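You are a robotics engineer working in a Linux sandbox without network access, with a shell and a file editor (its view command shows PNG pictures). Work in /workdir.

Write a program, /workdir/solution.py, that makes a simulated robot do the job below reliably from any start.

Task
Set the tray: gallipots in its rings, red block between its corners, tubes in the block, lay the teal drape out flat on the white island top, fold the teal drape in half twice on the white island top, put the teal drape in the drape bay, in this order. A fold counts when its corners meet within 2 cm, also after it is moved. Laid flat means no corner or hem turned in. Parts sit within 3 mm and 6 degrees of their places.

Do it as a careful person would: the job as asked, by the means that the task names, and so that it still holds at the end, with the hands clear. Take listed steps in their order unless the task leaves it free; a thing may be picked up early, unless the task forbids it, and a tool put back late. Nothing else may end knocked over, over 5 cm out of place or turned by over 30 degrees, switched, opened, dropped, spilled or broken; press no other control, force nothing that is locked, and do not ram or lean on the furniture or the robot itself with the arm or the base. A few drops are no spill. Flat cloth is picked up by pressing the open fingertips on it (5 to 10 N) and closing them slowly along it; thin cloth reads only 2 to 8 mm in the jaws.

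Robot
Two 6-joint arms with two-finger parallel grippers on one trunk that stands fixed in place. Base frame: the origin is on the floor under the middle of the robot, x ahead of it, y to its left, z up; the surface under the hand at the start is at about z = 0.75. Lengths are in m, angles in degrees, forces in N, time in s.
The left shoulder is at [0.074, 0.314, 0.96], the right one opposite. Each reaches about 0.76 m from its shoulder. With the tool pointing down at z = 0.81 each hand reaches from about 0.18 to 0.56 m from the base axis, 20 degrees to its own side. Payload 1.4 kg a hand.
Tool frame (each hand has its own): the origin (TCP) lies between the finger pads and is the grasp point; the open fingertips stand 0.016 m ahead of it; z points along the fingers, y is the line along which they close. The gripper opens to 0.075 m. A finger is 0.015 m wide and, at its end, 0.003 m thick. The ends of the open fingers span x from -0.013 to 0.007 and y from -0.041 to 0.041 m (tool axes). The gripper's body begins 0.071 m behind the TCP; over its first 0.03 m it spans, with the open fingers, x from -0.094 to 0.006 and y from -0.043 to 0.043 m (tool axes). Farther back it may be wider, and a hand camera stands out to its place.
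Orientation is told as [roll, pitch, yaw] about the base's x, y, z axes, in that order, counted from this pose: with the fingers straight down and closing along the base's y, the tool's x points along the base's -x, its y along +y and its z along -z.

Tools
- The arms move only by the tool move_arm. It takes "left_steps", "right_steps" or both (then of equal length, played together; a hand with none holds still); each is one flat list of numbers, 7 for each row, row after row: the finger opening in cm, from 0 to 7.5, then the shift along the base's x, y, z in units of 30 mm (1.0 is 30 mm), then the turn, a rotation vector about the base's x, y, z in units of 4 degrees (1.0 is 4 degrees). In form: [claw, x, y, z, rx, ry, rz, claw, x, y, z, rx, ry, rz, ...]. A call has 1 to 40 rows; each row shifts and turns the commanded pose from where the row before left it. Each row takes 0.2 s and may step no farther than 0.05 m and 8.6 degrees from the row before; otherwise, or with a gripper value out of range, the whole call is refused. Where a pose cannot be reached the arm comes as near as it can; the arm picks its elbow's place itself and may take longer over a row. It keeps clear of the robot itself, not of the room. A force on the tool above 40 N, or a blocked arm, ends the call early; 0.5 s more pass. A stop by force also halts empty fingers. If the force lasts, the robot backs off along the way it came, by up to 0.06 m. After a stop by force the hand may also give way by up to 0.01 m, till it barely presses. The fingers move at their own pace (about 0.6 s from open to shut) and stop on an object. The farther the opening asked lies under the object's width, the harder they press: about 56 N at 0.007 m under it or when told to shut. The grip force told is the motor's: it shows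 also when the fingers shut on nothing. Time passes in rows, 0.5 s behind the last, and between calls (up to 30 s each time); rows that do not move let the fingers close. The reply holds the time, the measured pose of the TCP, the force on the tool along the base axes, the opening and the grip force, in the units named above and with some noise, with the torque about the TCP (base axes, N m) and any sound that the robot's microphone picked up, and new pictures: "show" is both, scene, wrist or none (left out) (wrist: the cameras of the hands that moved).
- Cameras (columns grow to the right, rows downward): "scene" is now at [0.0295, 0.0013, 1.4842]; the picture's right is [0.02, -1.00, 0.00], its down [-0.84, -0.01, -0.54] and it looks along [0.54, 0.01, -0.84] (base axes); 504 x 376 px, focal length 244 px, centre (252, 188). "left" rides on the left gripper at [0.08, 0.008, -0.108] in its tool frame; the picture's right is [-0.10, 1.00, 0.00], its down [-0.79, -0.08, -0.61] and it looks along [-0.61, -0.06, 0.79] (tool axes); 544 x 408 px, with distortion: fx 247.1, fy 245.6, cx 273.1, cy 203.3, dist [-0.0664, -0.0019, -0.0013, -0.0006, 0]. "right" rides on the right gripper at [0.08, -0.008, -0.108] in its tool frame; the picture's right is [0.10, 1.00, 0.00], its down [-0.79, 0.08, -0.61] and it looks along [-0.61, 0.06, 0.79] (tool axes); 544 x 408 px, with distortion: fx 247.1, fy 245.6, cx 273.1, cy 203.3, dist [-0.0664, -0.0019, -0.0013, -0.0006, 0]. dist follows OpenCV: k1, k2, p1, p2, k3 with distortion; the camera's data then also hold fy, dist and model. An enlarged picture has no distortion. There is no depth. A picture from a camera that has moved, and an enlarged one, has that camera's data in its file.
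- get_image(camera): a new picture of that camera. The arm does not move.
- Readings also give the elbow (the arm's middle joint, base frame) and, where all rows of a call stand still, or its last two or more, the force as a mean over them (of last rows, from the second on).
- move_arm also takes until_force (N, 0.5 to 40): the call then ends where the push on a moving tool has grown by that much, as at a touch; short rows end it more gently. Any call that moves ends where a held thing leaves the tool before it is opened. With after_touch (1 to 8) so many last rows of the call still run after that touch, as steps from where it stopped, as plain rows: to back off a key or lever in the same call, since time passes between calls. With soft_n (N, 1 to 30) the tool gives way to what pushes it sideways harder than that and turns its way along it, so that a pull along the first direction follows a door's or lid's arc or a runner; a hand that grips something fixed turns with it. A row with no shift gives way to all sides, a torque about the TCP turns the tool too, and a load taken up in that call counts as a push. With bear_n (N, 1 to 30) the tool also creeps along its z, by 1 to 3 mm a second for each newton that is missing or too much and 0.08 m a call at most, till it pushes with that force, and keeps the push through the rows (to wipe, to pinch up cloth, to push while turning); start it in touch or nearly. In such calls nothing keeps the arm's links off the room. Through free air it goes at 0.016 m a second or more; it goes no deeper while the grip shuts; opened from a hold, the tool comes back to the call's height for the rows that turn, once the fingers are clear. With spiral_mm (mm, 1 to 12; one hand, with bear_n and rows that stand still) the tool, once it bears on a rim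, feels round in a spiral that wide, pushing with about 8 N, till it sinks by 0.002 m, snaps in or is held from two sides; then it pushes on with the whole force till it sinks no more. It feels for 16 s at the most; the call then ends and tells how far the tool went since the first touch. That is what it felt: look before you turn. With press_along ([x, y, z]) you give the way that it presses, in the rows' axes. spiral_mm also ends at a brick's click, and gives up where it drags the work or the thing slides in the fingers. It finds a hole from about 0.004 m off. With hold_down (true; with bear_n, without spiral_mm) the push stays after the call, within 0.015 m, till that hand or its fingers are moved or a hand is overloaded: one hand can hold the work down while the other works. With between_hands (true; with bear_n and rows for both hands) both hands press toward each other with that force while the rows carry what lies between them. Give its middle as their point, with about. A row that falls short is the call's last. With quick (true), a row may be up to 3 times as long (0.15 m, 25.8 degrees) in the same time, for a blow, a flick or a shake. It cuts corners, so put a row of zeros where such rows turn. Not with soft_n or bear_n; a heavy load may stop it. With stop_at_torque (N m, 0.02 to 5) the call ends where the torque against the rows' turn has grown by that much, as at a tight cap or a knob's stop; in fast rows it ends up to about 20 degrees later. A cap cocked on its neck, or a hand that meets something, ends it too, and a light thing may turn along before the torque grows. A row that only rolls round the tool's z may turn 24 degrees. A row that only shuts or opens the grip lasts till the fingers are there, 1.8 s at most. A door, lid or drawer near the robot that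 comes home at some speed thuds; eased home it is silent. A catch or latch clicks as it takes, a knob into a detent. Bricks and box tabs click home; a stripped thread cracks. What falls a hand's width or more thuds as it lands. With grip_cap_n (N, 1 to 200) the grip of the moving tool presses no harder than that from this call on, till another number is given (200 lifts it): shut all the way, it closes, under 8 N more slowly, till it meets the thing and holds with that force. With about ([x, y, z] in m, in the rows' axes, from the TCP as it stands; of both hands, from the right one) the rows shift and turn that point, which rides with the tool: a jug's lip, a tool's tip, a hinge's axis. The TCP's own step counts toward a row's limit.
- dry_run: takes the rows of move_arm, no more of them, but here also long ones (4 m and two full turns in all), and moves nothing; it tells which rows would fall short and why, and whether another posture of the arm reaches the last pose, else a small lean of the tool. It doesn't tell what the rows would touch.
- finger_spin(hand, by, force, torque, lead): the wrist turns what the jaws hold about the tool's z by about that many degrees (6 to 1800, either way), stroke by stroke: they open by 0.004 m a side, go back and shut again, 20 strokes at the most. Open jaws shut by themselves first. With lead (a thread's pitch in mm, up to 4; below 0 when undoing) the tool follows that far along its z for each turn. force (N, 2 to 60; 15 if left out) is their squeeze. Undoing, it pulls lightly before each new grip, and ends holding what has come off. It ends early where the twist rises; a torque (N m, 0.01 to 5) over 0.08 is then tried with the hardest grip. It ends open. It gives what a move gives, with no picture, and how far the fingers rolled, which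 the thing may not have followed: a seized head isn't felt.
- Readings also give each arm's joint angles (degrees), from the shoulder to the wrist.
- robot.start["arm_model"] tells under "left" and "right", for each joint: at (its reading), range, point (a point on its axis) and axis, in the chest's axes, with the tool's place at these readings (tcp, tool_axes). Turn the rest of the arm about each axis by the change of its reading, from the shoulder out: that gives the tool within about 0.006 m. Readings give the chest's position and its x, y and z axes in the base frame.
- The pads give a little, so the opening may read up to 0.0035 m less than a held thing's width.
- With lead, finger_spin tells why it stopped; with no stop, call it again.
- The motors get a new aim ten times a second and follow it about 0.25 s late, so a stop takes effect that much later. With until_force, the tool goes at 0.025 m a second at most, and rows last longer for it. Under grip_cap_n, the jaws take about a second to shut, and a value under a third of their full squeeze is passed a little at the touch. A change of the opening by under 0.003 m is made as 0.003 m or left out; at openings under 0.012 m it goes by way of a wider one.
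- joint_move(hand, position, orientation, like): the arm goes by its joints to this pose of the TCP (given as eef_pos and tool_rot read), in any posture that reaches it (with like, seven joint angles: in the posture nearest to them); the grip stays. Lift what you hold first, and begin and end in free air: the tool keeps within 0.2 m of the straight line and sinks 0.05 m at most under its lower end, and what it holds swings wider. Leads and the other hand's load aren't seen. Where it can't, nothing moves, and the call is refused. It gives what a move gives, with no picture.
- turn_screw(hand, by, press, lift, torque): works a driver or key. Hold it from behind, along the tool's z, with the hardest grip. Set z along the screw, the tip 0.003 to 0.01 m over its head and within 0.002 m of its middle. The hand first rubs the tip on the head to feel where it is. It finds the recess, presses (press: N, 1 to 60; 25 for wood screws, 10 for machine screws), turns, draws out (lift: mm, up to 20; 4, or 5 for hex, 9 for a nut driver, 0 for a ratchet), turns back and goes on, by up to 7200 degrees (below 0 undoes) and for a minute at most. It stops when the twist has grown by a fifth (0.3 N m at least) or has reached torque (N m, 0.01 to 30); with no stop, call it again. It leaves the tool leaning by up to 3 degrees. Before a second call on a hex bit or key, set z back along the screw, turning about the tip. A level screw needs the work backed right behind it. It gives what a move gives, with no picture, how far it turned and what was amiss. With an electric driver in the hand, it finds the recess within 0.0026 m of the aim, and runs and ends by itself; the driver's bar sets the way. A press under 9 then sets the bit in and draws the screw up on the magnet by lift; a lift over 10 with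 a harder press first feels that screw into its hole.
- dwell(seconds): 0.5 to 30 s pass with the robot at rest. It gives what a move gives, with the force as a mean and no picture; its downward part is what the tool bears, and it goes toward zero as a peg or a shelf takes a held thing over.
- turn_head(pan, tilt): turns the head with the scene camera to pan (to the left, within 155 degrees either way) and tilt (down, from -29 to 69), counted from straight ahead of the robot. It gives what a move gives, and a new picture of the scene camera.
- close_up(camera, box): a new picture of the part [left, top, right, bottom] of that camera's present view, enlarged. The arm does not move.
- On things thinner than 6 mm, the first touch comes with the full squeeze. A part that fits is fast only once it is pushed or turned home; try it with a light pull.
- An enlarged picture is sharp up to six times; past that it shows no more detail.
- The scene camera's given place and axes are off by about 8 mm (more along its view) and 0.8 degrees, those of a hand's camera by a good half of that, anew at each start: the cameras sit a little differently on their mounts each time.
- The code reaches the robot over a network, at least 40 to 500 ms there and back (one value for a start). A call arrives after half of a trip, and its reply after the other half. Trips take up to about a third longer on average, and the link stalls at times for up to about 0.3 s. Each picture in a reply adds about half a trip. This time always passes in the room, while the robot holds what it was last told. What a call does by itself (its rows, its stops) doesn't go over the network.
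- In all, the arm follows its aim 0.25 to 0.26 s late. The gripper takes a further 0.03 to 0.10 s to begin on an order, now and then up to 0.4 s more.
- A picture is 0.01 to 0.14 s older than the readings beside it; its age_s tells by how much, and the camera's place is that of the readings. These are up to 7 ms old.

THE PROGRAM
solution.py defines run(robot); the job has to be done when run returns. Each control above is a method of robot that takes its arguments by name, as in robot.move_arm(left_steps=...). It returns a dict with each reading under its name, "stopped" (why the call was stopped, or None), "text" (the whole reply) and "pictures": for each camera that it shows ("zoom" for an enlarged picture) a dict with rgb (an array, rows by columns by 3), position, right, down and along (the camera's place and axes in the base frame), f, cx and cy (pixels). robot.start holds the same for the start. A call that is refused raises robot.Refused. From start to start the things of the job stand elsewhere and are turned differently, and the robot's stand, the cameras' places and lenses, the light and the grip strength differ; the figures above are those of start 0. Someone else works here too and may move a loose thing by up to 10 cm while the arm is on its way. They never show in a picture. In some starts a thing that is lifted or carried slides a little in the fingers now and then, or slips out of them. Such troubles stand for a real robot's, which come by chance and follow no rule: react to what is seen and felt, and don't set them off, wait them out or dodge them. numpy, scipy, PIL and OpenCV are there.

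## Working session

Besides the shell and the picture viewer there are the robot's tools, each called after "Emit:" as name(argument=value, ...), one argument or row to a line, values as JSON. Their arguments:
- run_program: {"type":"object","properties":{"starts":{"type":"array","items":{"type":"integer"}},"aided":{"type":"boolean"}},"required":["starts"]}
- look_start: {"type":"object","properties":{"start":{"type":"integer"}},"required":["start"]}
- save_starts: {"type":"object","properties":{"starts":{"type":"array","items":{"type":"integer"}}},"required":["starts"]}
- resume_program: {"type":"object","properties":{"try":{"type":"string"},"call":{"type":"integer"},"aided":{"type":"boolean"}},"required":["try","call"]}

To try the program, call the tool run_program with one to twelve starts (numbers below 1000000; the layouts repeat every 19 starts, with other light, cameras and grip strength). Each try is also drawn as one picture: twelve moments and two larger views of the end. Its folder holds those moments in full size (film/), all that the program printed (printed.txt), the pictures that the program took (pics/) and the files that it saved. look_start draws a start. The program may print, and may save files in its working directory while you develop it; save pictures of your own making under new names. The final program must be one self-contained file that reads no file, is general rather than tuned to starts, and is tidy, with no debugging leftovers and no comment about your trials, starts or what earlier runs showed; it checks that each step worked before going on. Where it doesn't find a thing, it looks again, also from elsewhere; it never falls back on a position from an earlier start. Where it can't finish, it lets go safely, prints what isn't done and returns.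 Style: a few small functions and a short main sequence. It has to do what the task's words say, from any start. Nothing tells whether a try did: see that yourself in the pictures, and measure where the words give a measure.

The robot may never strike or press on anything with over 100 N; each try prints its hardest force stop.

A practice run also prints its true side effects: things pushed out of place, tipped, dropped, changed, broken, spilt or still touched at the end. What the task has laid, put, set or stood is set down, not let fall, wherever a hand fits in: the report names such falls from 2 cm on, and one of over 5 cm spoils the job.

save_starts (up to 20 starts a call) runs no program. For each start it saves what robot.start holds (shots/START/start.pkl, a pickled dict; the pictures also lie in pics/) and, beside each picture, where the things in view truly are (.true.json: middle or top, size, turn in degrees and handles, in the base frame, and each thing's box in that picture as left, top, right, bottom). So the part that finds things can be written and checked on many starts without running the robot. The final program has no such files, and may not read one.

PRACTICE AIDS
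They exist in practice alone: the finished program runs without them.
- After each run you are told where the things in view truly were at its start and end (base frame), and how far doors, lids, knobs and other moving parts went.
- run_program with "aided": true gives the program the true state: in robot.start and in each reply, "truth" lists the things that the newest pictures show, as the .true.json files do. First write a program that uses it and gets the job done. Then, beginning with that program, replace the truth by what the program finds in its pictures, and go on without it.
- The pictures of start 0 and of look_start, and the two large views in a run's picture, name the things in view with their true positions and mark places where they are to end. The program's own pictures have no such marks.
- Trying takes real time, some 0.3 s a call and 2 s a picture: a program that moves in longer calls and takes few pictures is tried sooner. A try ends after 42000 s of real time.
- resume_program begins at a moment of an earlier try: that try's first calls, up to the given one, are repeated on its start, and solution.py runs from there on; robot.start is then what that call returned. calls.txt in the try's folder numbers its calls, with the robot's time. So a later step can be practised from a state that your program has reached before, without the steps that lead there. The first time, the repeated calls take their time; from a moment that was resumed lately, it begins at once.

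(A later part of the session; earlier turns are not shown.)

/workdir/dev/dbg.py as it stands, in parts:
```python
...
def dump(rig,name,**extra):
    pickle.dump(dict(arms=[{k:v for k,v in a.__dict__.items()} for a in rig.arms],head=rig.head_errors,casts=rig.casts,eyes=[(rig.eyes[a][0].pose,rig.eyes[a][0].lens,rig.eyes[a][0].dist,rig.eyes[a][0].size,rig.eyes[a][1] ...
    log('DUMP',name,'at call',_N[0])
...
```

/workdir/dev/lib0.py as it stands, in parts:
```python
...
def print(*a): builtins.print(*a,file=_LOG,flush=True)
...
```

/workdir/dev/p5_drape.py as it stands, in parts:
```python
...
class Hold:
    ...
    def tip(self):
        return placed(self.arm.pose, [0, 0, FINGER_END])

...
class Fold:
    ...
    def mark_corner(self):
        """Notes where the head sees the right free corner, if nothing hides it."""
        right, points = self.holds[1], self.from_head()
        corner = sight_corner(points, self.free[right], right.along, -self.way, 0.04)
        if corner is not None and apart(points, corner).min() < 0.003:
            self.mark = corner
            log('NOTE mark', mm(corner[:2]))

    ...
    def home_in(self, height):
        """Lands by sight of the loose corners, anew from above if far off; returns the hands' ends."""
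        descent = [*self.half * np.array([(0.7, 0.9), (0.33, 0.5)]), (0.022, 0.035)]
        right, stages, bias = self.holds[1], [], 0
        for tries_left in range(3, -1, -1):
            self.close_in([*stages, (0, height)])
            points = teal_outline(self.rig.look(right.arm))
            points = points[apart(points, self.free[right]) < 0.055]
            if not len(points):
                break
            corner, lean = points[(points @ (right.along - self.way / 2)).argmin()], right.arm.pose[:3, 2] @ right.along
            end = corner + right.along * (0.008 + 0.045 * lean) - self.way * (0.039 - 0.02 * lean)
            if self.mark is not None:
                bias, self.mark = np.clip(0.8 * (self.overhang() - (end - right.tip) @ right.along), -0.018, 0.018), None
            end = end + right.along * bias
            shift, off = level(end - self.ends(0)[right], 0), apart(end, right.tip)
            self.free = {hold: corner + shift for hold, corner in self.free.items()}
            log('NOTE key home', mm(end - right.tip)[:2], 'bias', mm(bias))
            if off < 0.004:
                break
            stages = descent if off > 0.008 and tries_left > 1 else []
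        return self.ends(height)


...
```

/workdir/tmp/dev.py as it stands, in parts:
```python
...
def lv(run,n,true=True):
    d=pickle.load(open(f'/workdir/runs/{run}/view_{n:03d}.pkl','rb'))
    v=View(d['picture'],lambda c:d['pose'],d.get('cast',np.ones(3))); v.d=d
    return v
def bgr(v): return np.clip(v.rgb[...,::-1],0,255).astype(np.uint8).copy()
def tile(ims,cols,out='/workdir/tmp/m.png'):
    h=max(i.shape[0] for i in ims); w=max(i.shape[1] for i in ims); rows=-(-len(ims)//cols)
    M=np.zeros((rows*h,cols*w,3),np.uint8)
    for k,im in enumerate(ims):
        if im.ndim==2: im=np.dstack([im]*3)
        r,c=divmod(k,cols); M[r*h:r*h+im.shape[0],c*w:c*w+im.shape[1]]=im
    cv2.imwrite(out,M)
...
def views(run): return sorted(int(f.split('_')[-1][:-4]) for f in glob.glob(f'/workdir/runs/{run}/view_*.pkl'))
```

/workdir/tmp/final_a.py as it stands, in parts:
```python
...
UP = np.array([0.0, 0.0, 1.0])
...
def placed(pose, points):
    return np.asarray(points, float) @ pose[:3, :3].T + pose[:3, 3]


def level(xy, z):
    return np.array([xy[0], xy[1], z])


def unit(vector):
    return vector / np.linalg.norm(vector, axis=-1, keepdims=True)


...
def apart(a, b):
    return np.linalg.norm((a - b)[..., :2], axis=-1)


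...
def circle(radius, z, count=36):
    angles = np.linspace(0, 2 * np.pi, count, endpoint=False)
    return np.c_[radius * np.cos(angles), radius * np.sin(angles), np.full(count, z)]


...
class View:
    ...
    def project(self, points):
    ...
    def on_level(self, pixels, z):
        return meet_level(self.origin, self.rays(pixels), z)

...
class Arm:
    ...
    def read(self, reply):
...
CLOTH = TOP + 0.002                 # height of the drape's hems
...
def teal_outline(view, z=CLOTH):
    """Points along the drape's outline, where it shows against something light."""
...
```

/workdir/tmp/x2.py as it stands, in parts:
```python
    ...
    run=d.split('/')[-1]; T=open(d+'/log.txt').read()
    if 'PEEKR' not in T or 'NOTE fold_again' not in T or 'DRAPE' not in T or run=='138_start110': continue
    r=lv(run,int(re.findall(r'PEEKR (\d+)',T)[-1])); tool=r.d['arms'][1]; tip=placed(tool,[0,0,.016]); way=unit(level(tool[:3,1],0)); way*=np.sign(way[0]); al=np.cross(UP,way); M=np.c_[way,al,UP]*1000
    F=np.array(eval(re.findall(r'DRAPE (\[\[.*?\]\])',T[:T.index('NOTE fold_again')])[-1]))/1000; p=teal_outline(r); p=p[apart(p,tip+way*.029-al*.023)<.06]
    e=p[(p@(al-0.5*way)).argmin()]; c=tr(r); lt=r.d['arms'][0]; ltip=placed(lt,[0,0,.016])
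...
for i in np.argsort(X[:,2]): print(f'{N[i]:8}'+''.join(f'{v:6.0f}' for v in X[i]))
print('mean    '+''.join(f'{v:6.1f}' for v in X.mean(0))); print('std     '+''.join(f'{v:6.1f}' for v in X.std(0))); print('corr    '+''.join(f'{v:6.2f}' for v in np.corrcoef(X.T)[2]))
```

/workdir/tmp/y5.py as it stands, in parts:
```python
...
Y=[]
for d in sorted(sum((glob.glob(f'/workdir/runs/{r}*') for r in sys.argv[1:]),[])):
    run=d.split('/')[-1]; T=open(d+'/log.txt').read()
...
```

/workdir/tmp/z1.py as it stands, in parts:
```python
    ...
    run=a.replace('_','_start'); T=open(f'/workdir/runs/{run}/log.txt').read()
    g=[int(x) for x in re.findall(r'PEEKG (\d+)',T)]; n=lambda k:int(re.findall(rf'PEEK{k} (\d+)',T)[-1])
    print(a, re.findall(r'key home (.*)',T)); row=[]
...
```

View /workdir/tmp/m.png

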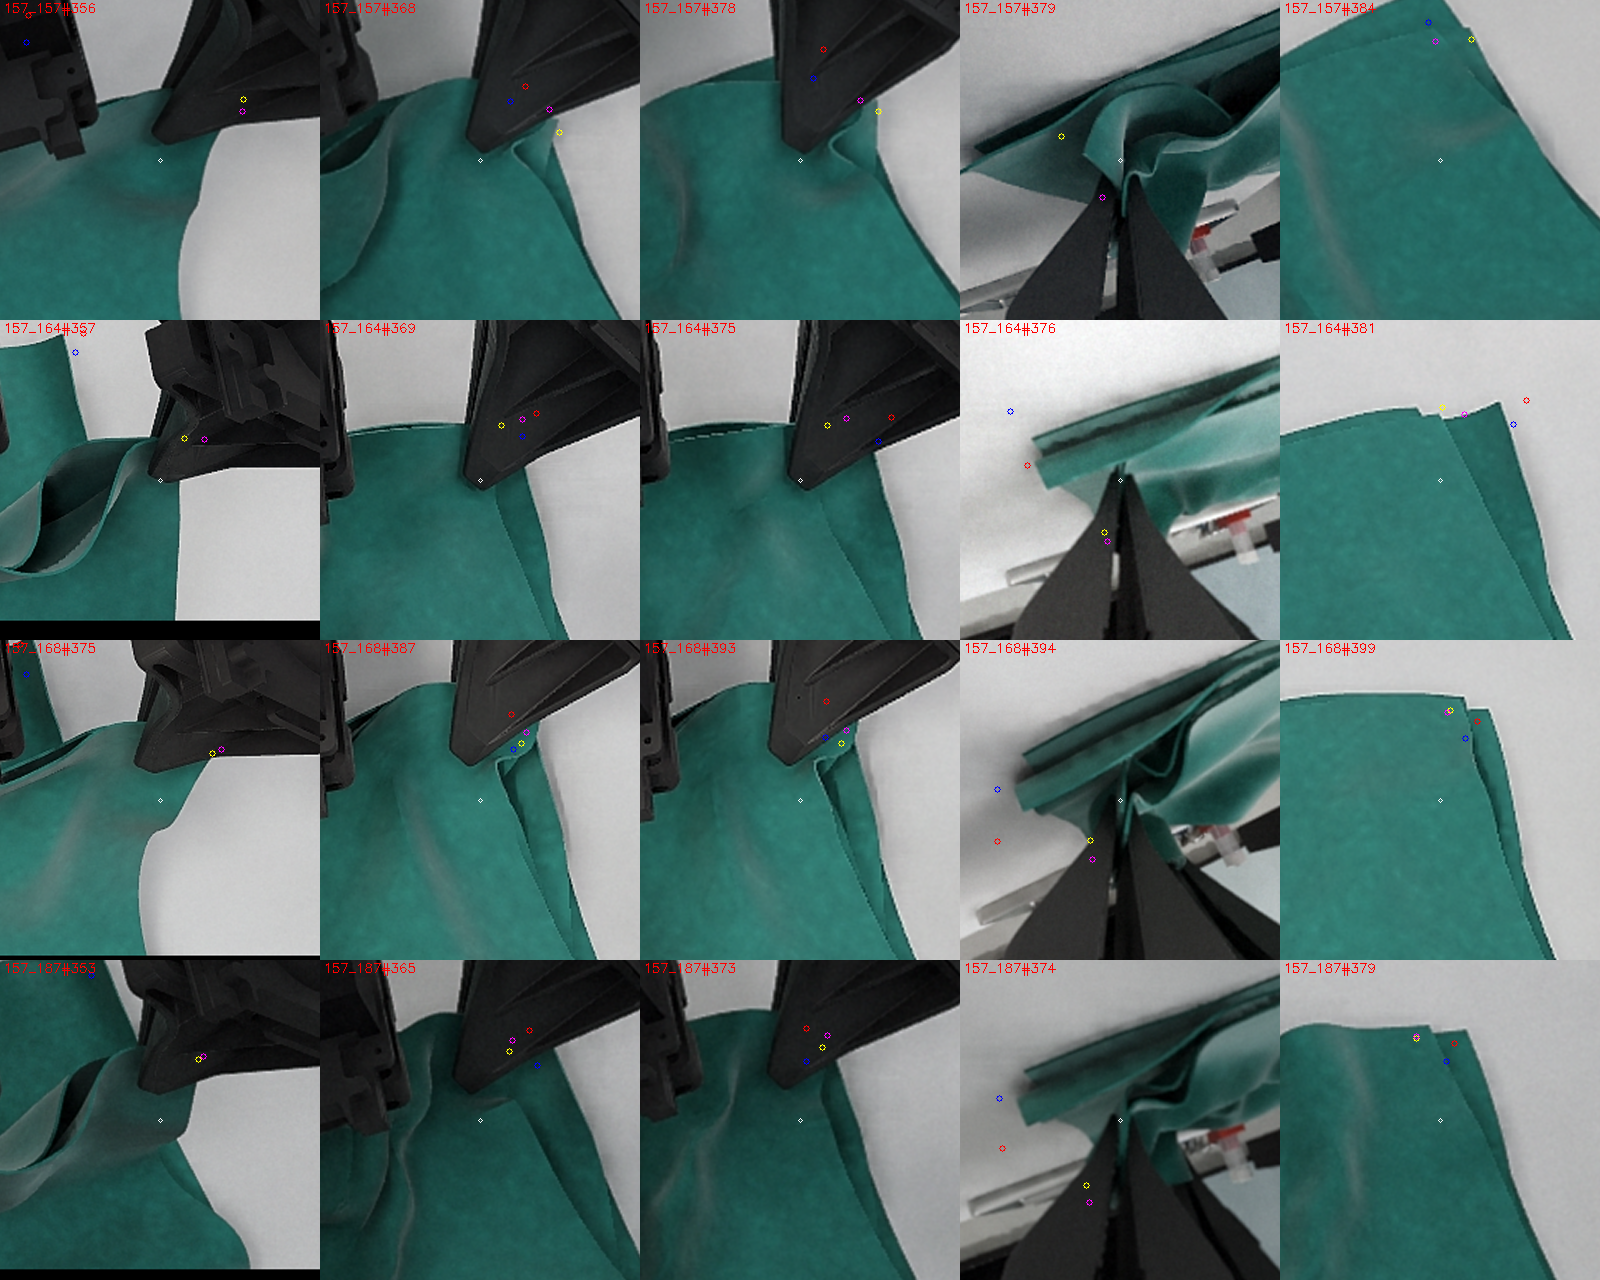

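```bash
cd /workdir && sed -i 's/^ims=\[\]/ims=[]; mm=lambda p:(np.array(p)*1000).round().astype(int).tolist()/' tmp/z1.py && python3 tmp/z1.py 157_157 157_173 157_164 157_194
```

```text
157_157 ['[13, 12] bias -18', '[6, -14] bias -18', '[18, 6] bias -18', '[19, 8] bias -18']
  367 right R [427, -242, 776] L [409, -144, 766] lean 49 ABCD [[472, -275, 753], [442, -278, 766], [440, -269, 787], [467, -268, 751]]
  368 None R [427, -242, 776] L [409, -144, 766] lean 49 ABCD [[472, -275, 753], [442, -278, 766], [440, -269, 787], [467, -268, 751]]
  370 right R [432, -230, 772] L [422, -134, 769] lean 31 ABCD [[479, -270, 763], [454, -264, 772], [449, -250, 790], [474, -266, 751]]
  372 right R [431, -243, 773] L [419, -144, 770] lean 37 ABCD [[489, -271, 758], [451, -279, 771], [446, -266, 789], [482, -266, 751]]
  374 right R [442, -236, 774] L [426, -139, 768] lean 37 ABCD [[500, -262, 761], [462, -272, 770], [457, -259, 789], [493, -258, 751]]
  377 None R [461, -228, 772] L [443, -130, 771] lean 37 ABCD [[518, -252, 760], [480, -263, 771], [474, -251, 789], [511, -248, 751]]
  378 None R [461, -228, 772] L [443, -130, 771] lean 37 ABCD [[518, -252, 760], [480, -263, 771], [474, -251, 789], [511, -248, 751]]
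  379 right R [461, -228, 772] L [443, -130, 771] lean 37 ABCD [[518, -252, 760], [480, -263, 771], [474, -251, 789], [511, -248, 751]]
157_173 ['[7, -4] bias -18', '[-1, -12] bias -18', '[14, 0] bias -18', '[15, 1] bias -18']
  388 right R [429, -278, 772] L [421, -152, 768] lean 43 ABCD [[453, -314, 753], [424, -307, 783], [424, -304, 786], [450, -307, 751]]
  389 None R [429, -278, 772] L [421, -152, 768] lean 43 ABCD [[453, -314, 753], [424, -307, 783], [424, -304, 786], [451, -307, 751]]
  391 right R [433, -283, 770] L [428, -154, 765] lean 25 ABCD [[454, -316, 755], [433, -306, 786], [433, -302, 789], [452, -309, 751]]
  393 right R [431, -295, 770] L [421, -168, 765] lean 25 ABCD [[465, -315, 753], [430, -319, 787], [430, -315, 789], [462, -308, 751]]
  395 right R [440, -295, 769] L [434, -168, 767] lean 25 ABCD [[476, -313, 753], [437, -319, 787], [437, -315, 790], [472, -306, 751]]
  398 None R [454, -295, 770] L [445, -166, 771] lean 25 ABCD [[486, -311, 753], [451, -317, 788], [451, -313, 791], [482, -304, 751]]
  399 None R [454, -295, 770] L [445, -166, 771] lean 25 ABCD [[486, -311, 753], [451, -317, 788], [451, -313, 791], [482, -304, 751]]
  400 right R [454, -295, 770] L [445, -166, 771] lean 25 ABCD [[486, -311, 753], [451, -317, 788], [451, -313, 791], [482, -304, 751]]
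157_164 ['[4, 12] bias -18', '[0, 3] bias -18']
  368 right R [442, -259, 772] L [427, -131, 768] lean 44 ABCD [[472, -289, 767], [454, -266, 790], [454, -273, 793], [472, -287, 751]]
  369 None R [442, -259, 772] L [427, -131, 768] lean 44 ABCD [[472, -289, 767], [454, -266, 790], [454, -273, 793], [472, -287, 751]]
  371 right R [450, -249, 770] L [433, -114, 764] lean 44 ABCD [[476, -288, 768], [462, -258, 789], [462, -264, 792], [476, -288, 751]]
  374 None R [455, -247, 770] L [444, -120, 768] lean 44 ABCD [[481, -289, 768], [467, -257, 788], [467, -263, 792], [481, -288, 751]]
  375 None R [455, -247, 770] L [444, -120, 768] lean 44 ABCD [[481, -289, 768], [467, -257, 788], [467, -263, 792], [481, -288, 751]]
  376 right R [455, -247, 770] L [444, -120, 768] lean 44 ABCD [[481, -289, 768], [467, -257, 788], [467, -263, 792], [481, -288, 751]]
157_194 ['[6, 3] bias -18', '[5, 2] bias -18', '[2, 2] bias -18']
  405 right R [438, -273, 777] L [412, -157, 769] lean 43 ABCD [[476, -307, 753], [453, -309, 772], [445, -308, 788], [468, -302, 751]]
  406 None R [438, -273, 777] L [412, -157, 769] lean 43 ABCD [[476, -307, 753], [453, -309, 772], [445, -308, 788], [468, -302, 751]]
  408 right R [441, -272, 775] L [419, -154, 770] lean 42 ABCD [[477, -306, 753], [456, -309, 771], [448, -307, 786], [470, -301, 751]]
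  410 right R [443, -272, 774] L [419, -154, 768] lean 42 ABCD [[478, -305, 753], [456, -310, 770], [449, -307, 786], [470, -301, 751]]
  413 None R [443, -272, 773] L [419, -154, 768] lean 42 ABCD [[478, -305, 753], [453, -313, 769], [449, -307, 785], [470, -301, 751]]
  414 None R [443, -272, 773] L [419, -154, 768] lean 42 ABCD [[478, -305, 753], [453, -313, 769], [449, -307, 785], [470, -301, 751]]
  415 right R [443, -272, 773] L [419, -154, 768] lean 42 ABCD [[478, -305, 753], [453, -313, 769], [449, -307, 785], [470, -301, 751]]
```

```bash
cd /workdir && for d in runs/14[0-9]_* runs/15[0-9]_*; do [ -f $d/log.txt ] && { h=$(grep "key home" $d/log.txt | sed 's/NOTE key home //; s/ bias.*//' | tr '\n' ' '); m=$(grep "NOTE fold_again" $d/log.txt | sed 's/NOTE fold_again//'); [ -n "$h" ] && echo "$(basename $d | sed s/start//) $h |$m"; }; done
```

```text
140_145 [5, 0] [4, 1] [-1, 2]  | [[2, -5, 2], [4, -8, 3], [0, -5, 6]] max 9
140_150 [2, -1]  | [[4, -6, 2], [0, -16, 0], [-5, -10, 6]] max 15
140_151 [2, 6] [0, 6] [-2, 3]  | [[3, 2, 2], [12, 11, 2], [9, 4, 5]] max 16
140_152 [0, 1]  | [[0, -7, 2], [10, 10, 2], [-2, -3, 6]] max 19
140_153 [-2, 2]  | [[2, -4, 2], [4, -15, 0], [0, -7, 7]] max 15
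140_154 [3, 1]  | [[-1, -5, 2], [1, -13, 2], [-7, -13, 4]] max 15
140_155 [3, 0]  | [[5, 4, 1], [6, -3, 2], [5, -1, 4]] max 7
140_156 [2, -2]  | [[5, 0, 2], [5, -10, 2], [0, -6, 7]] max 11
140_157 [4, 3] [4, 10] [5, -2] [6, -1]  | [[3, -1, 2], [6, 6, 2], [2, 1, 5]] max 8
140_158 [6, 3] [3, 0]  | [[-3, -3, 1], [2, -3, 2], [-4, -6, 5]] max 8
140_159 [1, 0]  | [[7, 4, 2], [5, 4, 3], [1, -3, 4]] max 9
140_160 [-2, -2]  | [[-2, -1, 1], [2, -20, 0], [0, -14, 13]] max 20
141_151 [18, 3] [10, 2] [7, 0] [7, 1]  | [[4, 1, 2], [9, 3, 3], [3, -1, 6]] max 9
142_152 [0, 7] [1, 3]  | [[2, -7, 2], [8, 9, 3], [5, 0, 4]] max 17
143_160 [9, 0] [5, -3] [4, -3] [2, -2]  | [[-7, -5, 1], [10, 7, 1], [-4, -16, 1]] max 26
144_151 [27, 13] [4, 0] [6, 3] [2, 2]  | [[6, -3, 2], [4, -2, 3], [-1, -2, 6]] max 8
144_152 [7, -2] [2, 0]  | [[5, 0, 1], [7, -9, 1], [3, -4, 5]] max 11
144_157 [-1, -8] [7, 5] [3, -7] [4, 1]  | [[5, -4, 1], [1, -15, 0], [-1, -19, 2]] max 19
144_160 [5, 2] [3, 0]  | [[-1, -6, 2], [2, -6, 3], [-5, -6, 5]] max 9
144_161 [-3, 4] [-2, -2]  | [[4, -1, 1], [14, -4, 2], [9, 3, 6]] max 14
144_162 [-8, -5] [4, 4] [6, 4] [-6, -3]  | [[5, -10, 1], [16, -5, 1], [8, 1, 6]] max 16
144_163 [3, -4] [1, 0]  | [[-8, -10, 2], [0, -17, 1], [-7, -15, 5]] max 17
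144_164 [12, 9] [3, -1]  | [[-5, -8, 11], [9, 8, 1], [2, 4, 5]] max 23
144_165 [0, -3]  | [[3, -8, 2], [5, -7, 3], [-2, -1, 6]] max 9
144_166 [13, 4] [16, 9] [9, 6] [7, 2]  | [[2, 0, 2], [10, 8, 2], [8, 5, 4]] max 12
144_167 [8, 8] [6, 6] [1, 0]  | [[3, 1, 1], [9, -2, 3], [5, 0, 5]] max 9
144_168 [-8, -6] [5, -4] [1, -5] [1, -4]  | [[6, -6, 1], [-7, -1, 3], [-9, -16, 14]] max 23
147_168 [-6, -2] [4, 1] [-5, 4] [0, -2]  | [[5, -6, 1], [7, -4, 2], [11, -3, 6]] max 12
148_169 [-2, 1]  | [[5, -6, 2], [1, -14, 1], [-7, -13, 4]] max 15
148_170 [13, 6] [8, 4] [0, -1]  | [[6, -2, 2], [4, -2, 3], [2, -4, 4]] max 6
148_171 [0, 3]  | [[4, -2, 2], [4, -9, 2], [0, -5, 6]] max 10
148_172 [-1, 3]  | [[4, -6, 2], [7, -5, 3], [3, -3, 5]] max 9
148_173 [1, -3]  | [[5, -6, 2], [1, -21, 0], [-3, -17, 6]] max 21
148_174 [5, 6] [2, 2]  | [[7, 4, 2], [4, -2, 2], [2, 2, 5]] max 8
148_175 [-1, 9] [-1, 1]  | [[2, -9, 1], [9, -7, 2], [2, -5, 4]] max 11
148_176 [1, 4] [2, 5] [0, 0]  | [[4, -3, 2], [6, 2, 3], [-2, -2, 5]] max 9
148_177 [-2, 0]  | [[3, -6, 2], [6, -5, 2], [-1, -12, 4]] max 12
148_178 [-2, 3]  | [[3, -4, 2], [11, 6, 2], [0, -2, 7]] max 14
148_180 [-1, 2]  | [[2, -4, 2], [7, 0, 2], [2, 4, 5]] max 8
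149_179 [0, -1]  | [[-1, -8, 1], [0, -17, 2], [-7, -18, 5]] max 19
152_179 [-4, 0]  | [[4, -7, 2], [3, -19, 0], [0, -17, 7]] max 19
156_181 [4, -7] [5, -5] [4, -2] [-4, 0]  |
156_182 [4, 4] [0, 1]  | [[-4, -11, 5], [8, 3, 2], [1, -1, 6]] max 18
156_183 [1, -2]  | [[2, -8, 2], [8, -2, 2], [5, 7, 6]] max 15
156_184 [1, -1]  | [[7, -3, 2], [2, -5, 3], [-5, -6, 5]] max 12
156_185 [1, -7] [4, -1] [1, -2]  | [[6, 5, 2], [1, -8, 0], [0, -6, 3]] max 14
156_186 [-7, -4] [0, 4] [5, 2] [0, 1]  | [[3, -4, 2], [6, -13, 1], [0, -15, 5]] max 15
156_187 [-14, -3] [8, -5] [5, -3] [1, -3]  |
156_188 [0, 5] [1, 2]  | [[3, -5, 2], [11, -20, 0], [9, -10, 6]] max 22
156_191 [-5, -5] [-2, -4] [-2, -1]  | [[3, -8, 1], [2, -29, 0], [6, -18, 4]] max 29
156_193 [5, -5] [2, -7] [2, -5] [2, -6]  | [[2, 7, 2], [2, 27, 1], [-1, 16, 4]] max 27
156_194 [-3, 2]  | [[3, -5, 3], [-2, -18, 0], [-6, -15, 7]] max 18
156_195 [4, 11] [4, 4] [2, 0]  | [[4, -2, 2], [11, -2, 3], [3, -3, 6]] max 11
157_157 [13, 12] [6, -14] [18, 6] [19, 8]  | [[9, -3, 5], [-13, -14, 4], [-14, 1, 6]] max 24
157_164 [4, 12] [0, 3]  | [[1, -2, 15], [9, 27, 3], [3, 20, 6]] max 32
157_168 [-5, -1] [-3, 0]  | [[6, -6, 2], [12, 3, 2], [9, 6, 6]] max 13
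157_173 [7, -4] [-1, -12] [14, 0] [15, 1]  | [[4, -7, 2], [-6, -17, 0], [-8, -12, 6]] max 18
157_182 [1, 2]  | [[4, -8, 2], [5, 0, 3], [-7, -9, 5]] max 15
157_186 [0, 18] [-8, -5] [-5, -2] [-5, -2]  | [[2, -1, 4], [4, 10, 4], [0, 10, 7]] max 12
157_187 [-5, -11] [3, -5] [-1, -4]  | [[6, -4, 3], [10, 10, 3], [9, 11, 6]] max 15
157_188 [1, -2]  | [[1, -7, 2], [0, -4, 3], [-4, -5, 6]] max 8
157_191 [-3, 5] [-3, 4] [-1, 3]  | [[7, 2, 1], [4, 2, 2], [5, 2, 4]] max 7
157_194 [6, 3] [5, 2] [2, 2]  | [[11, -2, 2], [6, -7, 2], [3, -2, 5]] max 11
```

```bash
cd /workdir && cat tmp/y1.py; sed -n 1,112p dev/p4_drape_sight.py
```

```text
exec(open('/workdir/tmp/dev.py').read())
import re,warnings; warnings.simplefilter('ignore')
def log(*a): pass
N,K,X=pickle.load(open('/workdir/tmp/x2.pkl','rb')); Y=[]
tr=lambda v:np.array(v.d['truth']['teal drape'][0]['own_corners'])[:,:3]
for name,x in zip(N,X):
    run=name.replace('_','_start'); T=open(f'/workdir/runs/{run}/log.txt').read(); x=dict(zip(K,x))
    f=lv(run,int(re.findall(r'PEEK (\d+)',T[:T.rindex('NOTE key blunt')])[-1])); sc=four_corners(teal_outline(f)); c=tr(f); c=c[[np.linalg.norm(c-p,axis=1).argmin() for p in sc]]
    A=np.linalg.lstsq(np.c_[c[:,:2],np.ones(4)],sc[:,:2],rcond=None)[0]
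    m=lv(run,int(re.findall(r'PEEKM (\d+)',T)[-1])); c=tr(m); AD=level(np.r_[c[[0,3],:2].mean(0),1]@A,CLOTH)
    n=int(re.findall(r'PEEKZ (\d+)',T)[-1]); z=lv(run,[k for k in views(run) if k>n][1]); zc=four_corners(teal_outline(z)); rot=heading(zc[0]-zc[1])-90
    tip=placed(m.d['arms'][1],[0,0,.016]); way=toward(x['way']); M=np.c_[way,np.cross(UP,way),UP]*1000
    p=(teal_outline(m)-AD)@M; p=p[p[:,1]<40]; x['frot']=rot-x['way']
    for a,b in ((-25,10),(-35,-20),(-50,-35),(-70,-50),(-100,-70),(-140,-100)):
        q=p[(p[:,0]>a)&(p[:,0]<b),1]; x[f'e{-a}']=(np.percentile(q,5) if a==-25 else np.median(q)) if len(q) else np.nan
    for a in (-15,-5,5):
        q=p[(p[:,0]-((tip-AD)@M)[0]>a)&(p[:,0]<40),1]; x[f't{a}']=np.min(q)
    Y.append(list(x.values()))
Y=np.array(Y); K=list(x); pickle.dump((N,K,Y),open('/workdir/tmp/y1.pkl','wb'))
ks=['m_y','BCD','rel','lean','frot','BCy']+K[-6:]; Z=Y[:,[K.index(k) for k in ks]]
print(' '*8+''.join(f'{k:>6}' for k in ks))
for i in np.argsort(Z[:,0]): print(f'{N[i]:8}'+''.join(f'{v:6.0f}' for v in Z[i]))
Z=Z[~np.isnan(Z).any(1)]
for n,r,f in (('mean',Z.mean(0),1),('std',Z.std(0),1),('corr',np.corrcoef(Z.T)[0],2),('c.BCD',np.corrcoef(Z.T)[1],2)): print(f'{n:8}'+''.join(f'{v:6.{f}f}' for v in r))


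# ---------------------------------------------------------------- seeing the drape

CLOTH = TOP + 0.002                 # height of the drape's hems
DRAPE = np.array([0.412, 0.353])    # its length and width
FLAT = np.array([0.415, 0.353])     # the sides of its outline as it lies open
STRIP = np.array([0.362, 0.199])    # the same once it is folded and turned


def teal_mask(view):
    """The drape's pixels, with those that its sheen makes pale."""
    red, green, blue = colours(view)
    hue, strength = (blue < 1.12 * green) & (blue > red), (green - red - 4) / (green + red + 1)
    _, labels = cv2.connectedComponents((hue & (strength > 0.075)).astype(np.uint8))
    sure = np.bincount(labels[hue & (strength > 0.22)], minlength=labels.max() + 1)
    return (sure > np.maximum(20, 0.02 * np.bincount(labels.ravel())))[labels] & (labels > 0)


def teal_outline(view, z=CLOTH):
    """Points along the drape's outline, where it shows against something light."""
    mask = teal_mask(view)
    if mask.sum() < 100:
        return np.zeros((0, 3))
    pixels = outline(view, mask, view.rgb[..., 0])
    lightest = cv2.dilate(colours(view)[0], np.ones((17, 17)))[tuple(np.round(pixels).astype(int).T[::-1])]
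    return view.on_level(pixels[lightest > 1.3 * np.median(view.rgb[..., 0][mask]) + 15], z)


def picture_drape(rig):
    """An enlarged picture of the drape from the head, and the drape's outline in it."""
    for view in head_views(rig):
        patches = [view.on_level(pixels_of(blob), CLOTH) for blob in blobs(teal_mask(view), 300)]
        patch = next((patch for patch in patches if np.linalg.norm(patch.mean(0)[:2]) < 0.85), None)
        if patch is not None and view.shows(view.project(patch)).all():
            hull = cv2.convexHull(flat_points(patch))
            close = rig.zoom(np.vstack([patch + [0.03, 0.03, 0], patch - [0.03, 0.03, 0]]))
            points = teal_outline(close)
            points = points[[cv2.pointPolygonTest(hull, point, True) > -0.015 for point in flat_points(points)]]
            if len(points) > 100:
                return close, points
    raise Failed("the drape was not found")


def survey_drape(rig):
    return picture_drape(rig)[1]


def near_hem(points):
    """The left and right ends of the widest side that faces the robot and is about straight."""
    hull = cv2.approxPolyDP(cv2.convexHull(flat_points(points)), 0.005, True)[:, 0]
    hull = np.c_[hull, np.full(len(hull), CLOTH)]
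    sides = [(a, b) for a in hull for b in hull
             if a[1] > b[1] and ((a - hull) @ np.cross(unit(a - b), UP)).max() < 0.022]
    return max(sides, key=lambda side: side[0][1] - side[1][1])


def four_corners(points):
    """The corners of an outline: near left, near right, far right and far left."""
    yaw = wrapped(cv2.minAreaRect(flat_points(points))[2], 90)
    return np.array([points[(points @ toward(yaw + angle)).argmax()] for angle in (135, 225, 315, 45)])


def side_lengths(corners):
    return np.linalg.norm(corners - np.roll(corners, -1, axis=0), axis=1)


def sight_corner(points, guess, along, inward, doubt):
    """The corner of an outline, near the guess, from which its sides run these two ways; or None."""
    near = points[np.linalg.norm((points - guess)[:, :2], axis=1) < doubt + 0.015]
    if not len(near):
        return None
    tip = corner = near[(near @ (along + inward)).argmin()]
    for way, across in ((along, inward), (inward, along)):
        run, aside = (points - tip) @ way, (points - tip) @ across
        aside = aside[(np.abs(run - 0.02) < 0.011) & (np.abs(aside + 0.4 * run) < run)]
        if len(aside) < 3:
            return None
        corner = corner + across * np.median(aside)
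    return corner if apart(corner, guess) < doubt else None


def sight_hem(points, guess, inward, doubt=0.03):
    """The point of an outline that lies straight in or out from the guess; or None."""
    depth, aside = (points - guess) @ inward, (points - guess) @ np.cross(UP, inward)
    depth = depth[(np.abs(aside) < 0.025) & (np.abs(depth) < doubt)]
    return guess + inward * np.median(depth) if len(depth) >= 6 else None


def has_size(points, sides, play):
    """Whether an outline is a rectangle with these sides, ahead and across, so that nothing is turned in or out."""
    corners = four_corners(points)
    polygon = flat_points(corners)
    astray = np.percentile([abs(cv2.pointPolygonTest(polygon, point, True)) for point in flat_points(points)], 99)
    log('NOTE size', ((side_lengths(corners) - np.tile(sides[::-1], 2)) * 1000).round(), round(astray * 1000))
    return max(*np.abs(side_lengths(corners) - np.tile(sides[::-1], 2)), astray - 0.005) < play


def blunt_corners(points):
    """Tells for each corner whether its tip is turned in."""
    corners = four_corners(points)
    return [np.ptp(points[(points - corner) @ way < 0.006] @ np.cross(UP, way)) > 0.023
            for corner, way in zip(corners, unit(corners.mean(0) - corners))]


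def turned_hem(view, corners):
    """Points where the upper half of the folded drape has an edge well short of the far side."""
    back = unit([1, 1, -1, -1] @ corners)
    grid = np.linspace(corners[3], corners[2], 300)[12:-12] + np.arange(0.025, 0.095, 0.001)[:, None, None] * back
    shade = cv2.blur(np.log(view.sample(colours(view)[1], grid) + 10), (7, 1))
    edges = np.abs(shade[3:] - shade[:-3]) > 0.1
    return grid[3:][edges & (edges.any(0).sum() > 20)]
```

```bash
cd /workdir && cat > tmp/z2.py <<'EOF'
exec(open('/workdir/tmp/dev.py').read())
import re,warnings; warnings.simplefilter('ignore')
def log(*a): pass
tr=lambda v:np.array(v.d['truth']['teal drape'][0]['own_corners'])[:,:3]
ims=[]
for d in sorted(sum((glob.glob(f'/workdir/runs/{r}*') for r in sys.argv[1:]),[])):
    run=d.split('/')[-1]; T=open(d+'/log.txt').read()
    if 'NOTE mark' not in T or 'PEEKM' not in T: continue
    mark=level(np.r_[eval(re.findall(r'NOTE mark (.*)',T)[-1]),0]/1000,CLOTH)
    i=T.rindex('NOTE mark'); gm=int(re.findall(r'PEEKG (\d+)',T[:i])[-1]); Dm=tr(lv(run,gm))[[0,3]].mean(0)
    g=[int(x) for x in re.findall(r'PEEKG (\d+)',T[T.index('NOTE key home')-200:])]+[int(re.findall(r'PEEKM (\d+)',T)[-1])]
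    out=f"{run.replace('start','')} marks {T.count('NOTE mark')} {re.findall(r'bias (.*)',T)[0]:>4}"
    for k in g[-2:]:
        v=lv(run,k); c=tr(v); tool=v.d['arms'][1]; tip=placed(tool,[0,0,.016]); lt=placed(v.d['arms'][0],[0,0,.016]); way=unit(level(tool[:3,1],0)); way*=np.sign(way[0]); al=np.cross(UP,way)
        p=teal_outline(v); p=p[apart(p,mark)<.08]; e=((p[(p-tip)@way>-.005]-mark)@al); e=e.min() if len(e) else np.nan
        over=0.24*(lt-tip)@way-0.0105-min(e,0)
        out+=f" | edge {e*1000:4.0f} est {-over*1000:4.0f} true {(c[1:3].mean(0)-c[[0,3]].mean(0))@al*1000:4.0f} Dmv {(c[[0,3]].mean(0)-Dm)@way*1000:3.0f} {(c[[0,3]].mean(0)-Dm)@al*1000:3.0f} lean {np.degrees(np.arcsin(tool[:3,2]@al)):3.0f} skew {(lt-tip)@way*1000:4.0f}"
        gr=np.stack(np.meshgrid(np.linspace(.03,-.09,300),np.linspace(.06,-.045,262),indexing='ij'),-1); P=np.concatenate([gr,np.zeros((300,262,1))],-1)+mark
        q=v.project(P.reshape(-1,3)).reshape(300,262,2).astype(np.float32); im=cv2.remap(bgr(v),q[...,0],q[...,1],cv2.INTER_LINEAR); cv2.line(im,(150,0),(150,300),(0,0,255)); cv2.circle(im,(150,75),3,(0,0,255))
        cv2.putText(im,f"{run.replace('start','')} true {(c[1:3].mean(0)-c[[0,3]].mean(0))@al*1000:.0f} est {-over*1000:.0f}",(3,292),0,0.42,(255,255,255)); ims.append(im)
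    print(out, re.findall(r'NOTE fold_again (.*)',T))
tile(ims,6)
EOF
python3 tmp/z2.py 157
```

```text
157_157 marks 2  -18 | edge   -8 est    8 true   -3 Dmv  12  -2 lean  49 skew  -20 | edge    7 est   15 true   -8 Dmv  56  20 lean  36 skew  -20 ['[[9, -3, 5], [-13, -14, 4], [-14, 1, 6]] max 24']
157_164 marks 3  -18 | edge   -1 est   16 true   17 Dmv  11   2 lean  42 skew  -25 | edge   -0 est   15 true   27 Dmv  20   2 lean  42 skew  -21 ['[[1, -2, 15], [9, 27, 3], [3, 20, 6]] max 32']
157_168 marks 2   -4 | edge  -12 est    3 true    3 Dmv   3   0 lean  42 skew  -17 | edge  -13 est    2 true    0 Dmv   1  -0 lean  42 skew  -19 ['[[6, -6, 2], [12, 3, 2], [9, 6, 6]] max 13']
157_173 marks 2  -18 | edge   -5 est   10 true    4 Dmv  10  -6 lean  42 skew  -15 | edge  -19 est   -5 true   -9 Dmv  42  -2 lean  24 skew  -15 ['[[4, -7, 2], [-6, -17, 0], [-8, -12, 6]] max 18']
157_182 marks 3  -18 | edge   -9 est    5 true    3 Dmv   4  -3 lean  42 skew  -13 | edge   -5 est    8 true    3 Dmv   4  -0 lean  42 skew  -11 ['[[4, -8, 2], [5, 0, 3], [-7, -9, 5]] max 15']
157_187 marks 2   -8 | edge   -3 est   13 true   17 Dmv   2   4 lean  48 skew  -24 | edge   -9 est    7 true    4 Dmv   9  -5 lean  48 skew  -20 ['[[6, -4, 3], [10, 10, 3], [9, 11, 6]] max 15']
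157_188 marks 3  -18 | edge   -4 est    9 true   -1 Dmv   3  -1 lean  42 skew  -10 | edge   -4 est    9 true   -1 Dmv   3  -1 lean  42 skew  -12 ['[[1, -7, 2], [0, -4, 3], [-4, -5, 6]] max 8']
157_194 marks 3  -18 | edge   -6 est   11 true   -4 Dmv   9   3 lean  43 skew  -26 | edge   -5 est   11 true   -7 Dmv  11   5 lean  42 skew  -24 ['[[11, -2, 2], [6, -7, 2], [3, -2, 5]] max 11']
```

View /workdir/tmp/m.png

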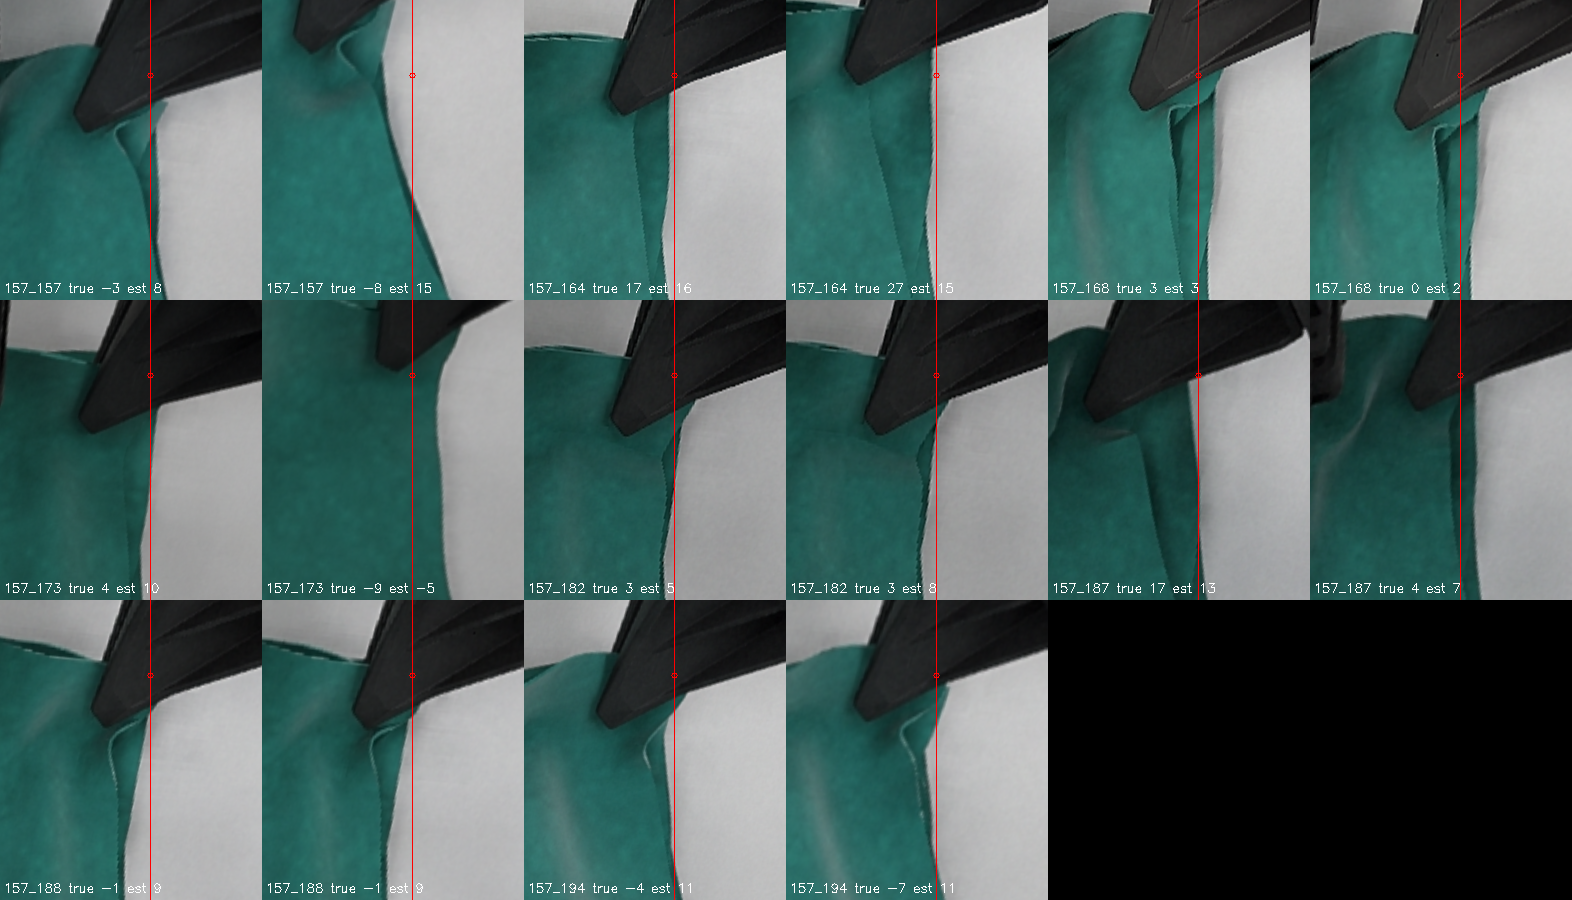

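```bash
cd /workdir && cat > tmp/z3.py <<'EOF'
exec(open('/workdir/tmp/dev.py').read())
import re,warnings; warnings.simplefilter('ignore')
def log(*a): pass
tr=lambda v:np.array(v.d['truth']['teal drape'][0]['own_corners'])[:,:3]
ims=[]
for d in sorted(sum((glob.glob(f'/workdir/runs/{r}*') for r in sys.argv[1:]),[])):
    run=d.split('/')[-1]; T=open(d+'/log.txt').read()
    if 'PEEKG' not in T or 'PEEKM' not in T: continue
    g=[int(x) for x in re.findall(r'PEEKG (\d+)',T)][:3]+[int(re.findall(r'PEEKM (\d+)',T)[-1])]
    for k in g:
        v=lv(run,k); c=tr(v); tool=v.d['arms'][1]; tip=placed(tool,[0,0,.016]); way=unit(level(tool[:3,1],0)); way*=np.sign(way[0]); al=np.cross(UP,way)
        gr=np.stack(np.meshgrid(np.linspace(.05,-.05,200),np.linspace(.04,-.06,200),indexing='ij'),-1); P=gr@np.array([way,al])+tip
        q=v.project(P.reshape(-1,3)).reshape(200,200,2).astype(np.float32); im=cv2.remap(bgr(v),q[...,0],q[...,1],cv2.INTER_LINEAR); cv2.circle(im,(80,100),2,(0,0,255))
        for p,col in zip(v.on_level(v.project(c),tip[2]),[(0,0,255),(0,255,255),(255,0,255),(255,0,0)]): cv2.circle(im,(int(80-2000*(p-tip)@al),int(100-2000*(p-tip)@way)),3,col)
        cv2.putText(im,f"{run.replace('start','')} {np.degrees(np.arcsin(tool[:3,2]@al)):.0f} z{tip[2]*1000-750:.0f}",(3,194),0,0.4,(0,0,255)); ims.append(im)
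tile(ims,8)
EOF
python3 tmp/z3.py 157
```

```text
(no output)
```

View /workdir/tmp/m.png

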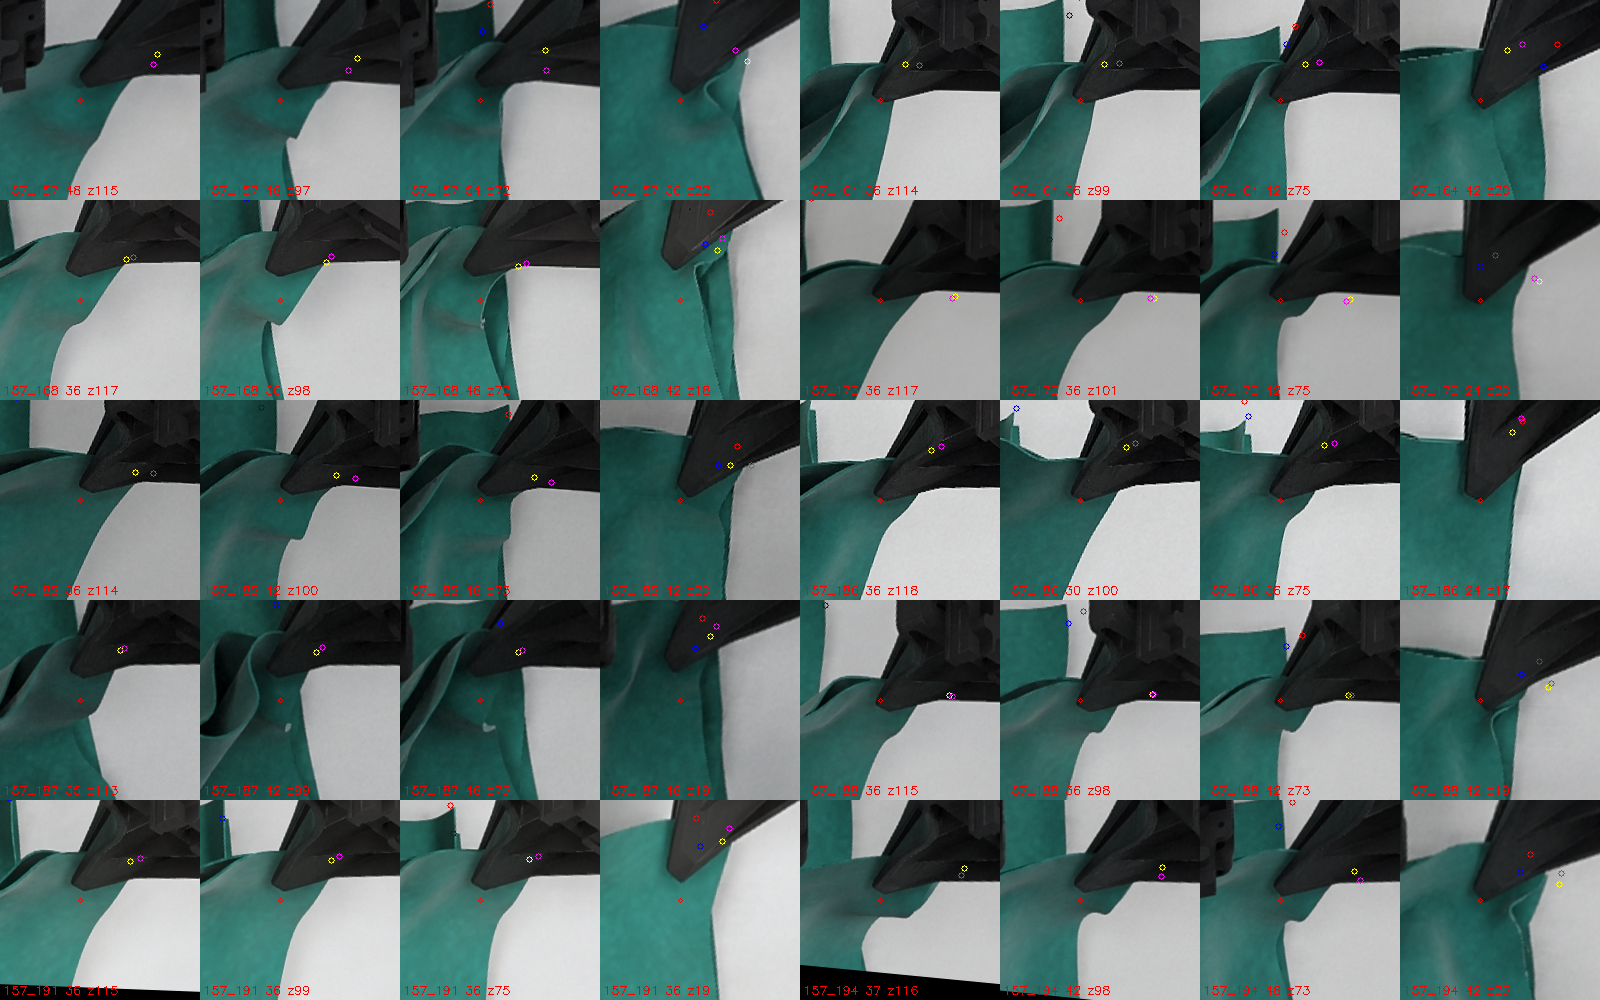

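```bash
cd /workdir && cat > tmp/z4.py <<'EOF'
exec(open('/workdir/tmp/dev.py').read())
import re,warnings; warnings.simplefilter('ignore')
def log(*a): pass
tr=lambda v:np.array(v.d['truth']['teal drape'][0]['own_corners'])[:,:3]
X=[];N=[]
for d in sorted(sum((glob.glob(f'/workdir/runs/{r}*') for r in sys.argv[1:]),[])):
    run=d.split('/')[-1]; T=open(d+'/log.txt').read()
    if T.count('PEEKG')<3 or 'PEEKM' not in T or 'NOTE fold_again' not in T: continue
    g=[int(x) for x in re.findall(r'PEEKG (\d+)',T)][:3]
    F=np.array(eval(re.findall(r'DRAPE (\[\[.*?\]\])',T[:T.index('NOTE fold_again')])[-1]))/1000
    m=lv(run,int(re.findall(r'PEEKM (\d+)',T)[-1])); tool=m.d['arms'][1]; way=unit(level(tool[:3,1],0)); way*=np.sign(way[0]); al=np.cross(UP,way); A=al*1000
    f=lv(run,next(k for k in views(run) if k>g[2] and lv(run,k).d['side']=='right')); cf=tr(f); tf=placed(f.d['arms'][1],[0,0,.016]); cm=tr(m); tm=placed(tool,[0,0,.016])
    x=dict(true1=(cf[1:3].mean(0)-cf[[0,3]].mean(0))@A, rel=(F[1:3].mean(0)-F[[0,3]].mean(0)-cm[1:3].mean(0)+cm[[0,3]].mean(0))@A)
    x['fin1']=x['true1']+x['rel']
    p=teal_outline(f); p=p[apart(p,tf+way*.029-al*.023)<.06]; e=p[(p@(al-0.5*way)).argmin()]; x['wrist']=(tf-e)@A-x['fin1']; x['lean']=np.degrees(np.arcsin(f.d['arms'][1][:3,2]@al))
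    for i,k in enumerate(g):
        v=lv(run,k); c=tr(v); tip=placed(v.d['arms'][1],[0,0,.016])
        p=teal_outline(v,tip[2]); run_=(p-tip)@way; held=p[(np.abs(run_-.006)<.018)&(apart(p,tip)<.05)]
        low=v.on_level(v.project(p[(run_>.03)]),CLOTH); D=low[(low@(al-way/2)).argmin()] if len(low) else np.full(3,np.nan)
        x[f'E{i}']=((held-tip)@A).min(); x[f'D{i}']=(D-c[[0,3]].mean(0))@A; x[f'mv{i}']=(cf-c)[[0,3]].mean(0)@A
        x[f'r{i}']=x['E0']+(tf-D)@A-x['fin1']
    X.append(list(x.values())); N.append(run.replace('start',''))
X=np.array(X,float); pickle.dump((N,list(x),X),open('/workdir/tmp/z4.pkl','wb'))
print(' '*8+''.join(f'{k:>6}' for k in x))
for i in range(len(N)): print(f'{N[i]:8}'+''.join(f'{v:6.0f}' for v in X[i]))
print('mean    '+''.join(f'{v:6.1f}' for v in np.nanmean(X,0))); print('std     '+''.join(f'{v:6.1f}' for v in np.nanstd(X,0)))
EOF
python3 tmp/z4.py 157
```

```text
         true1   rel  fin1 wrist  lean    E0    D0   mv0    r0    E1    D1   mv1    r1    E2    D2   mv2    r2
157_157     -3     2    -0    12    49   -26   -64    -2    65   -26    -6    -2     6   -15    -6    -2     6
157_164     17    -2    15    -7    42    -7     4     2     3    -8     4     2     2    -6     4     2     3
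157_168      2     8    10    25    42   -21   -55     0    42   -22    -8     0    -5   -15    -8     0    -5
157_173      4    -2     1    22    42   -20    -2    -6     6   -21    -2    -6     6   -19    -3    -6     6
157_182      3    -4    -1    19    42   -27    -6    -2     5   -25    -6    -3     5   -20    -6    -3     5
157_186     -5    -4   -10    26    36   -19    -3    -1     3   -19    -3    -1     3   -17    -3    -1     3
157_187     17     9    26    19    48   -17    -9     4    -2   -14    -9     4    -2   -23    -3     4    -8
157_188     -1    -0    -1    23    42   -19     4    -1     9   -19     4    -1     9   -17     4    -1     9
157_191    -10     4    -6    35    36   -24    -5    -0    -6   -24    -5    -0    -6   -24    -5    -0    -6
157_194     -4     4    -1    17    43   -30     1     3     5   -26     1     3     5   -25     0     3     5
mean       2.0   1.4   3.4  19.1  42.1 -20.9 -13.4  -0.4  12.8 -20.4  -2.9  -0.4   2.2 -18.0  -2.4  -0.4   1.8
std        8.5   4.6  10.1  10.6   4.0   6.0  23.4   2.7  21.3   5.5   4.4   2.8   4.7   5.4   3.9   2.7   5.7
```

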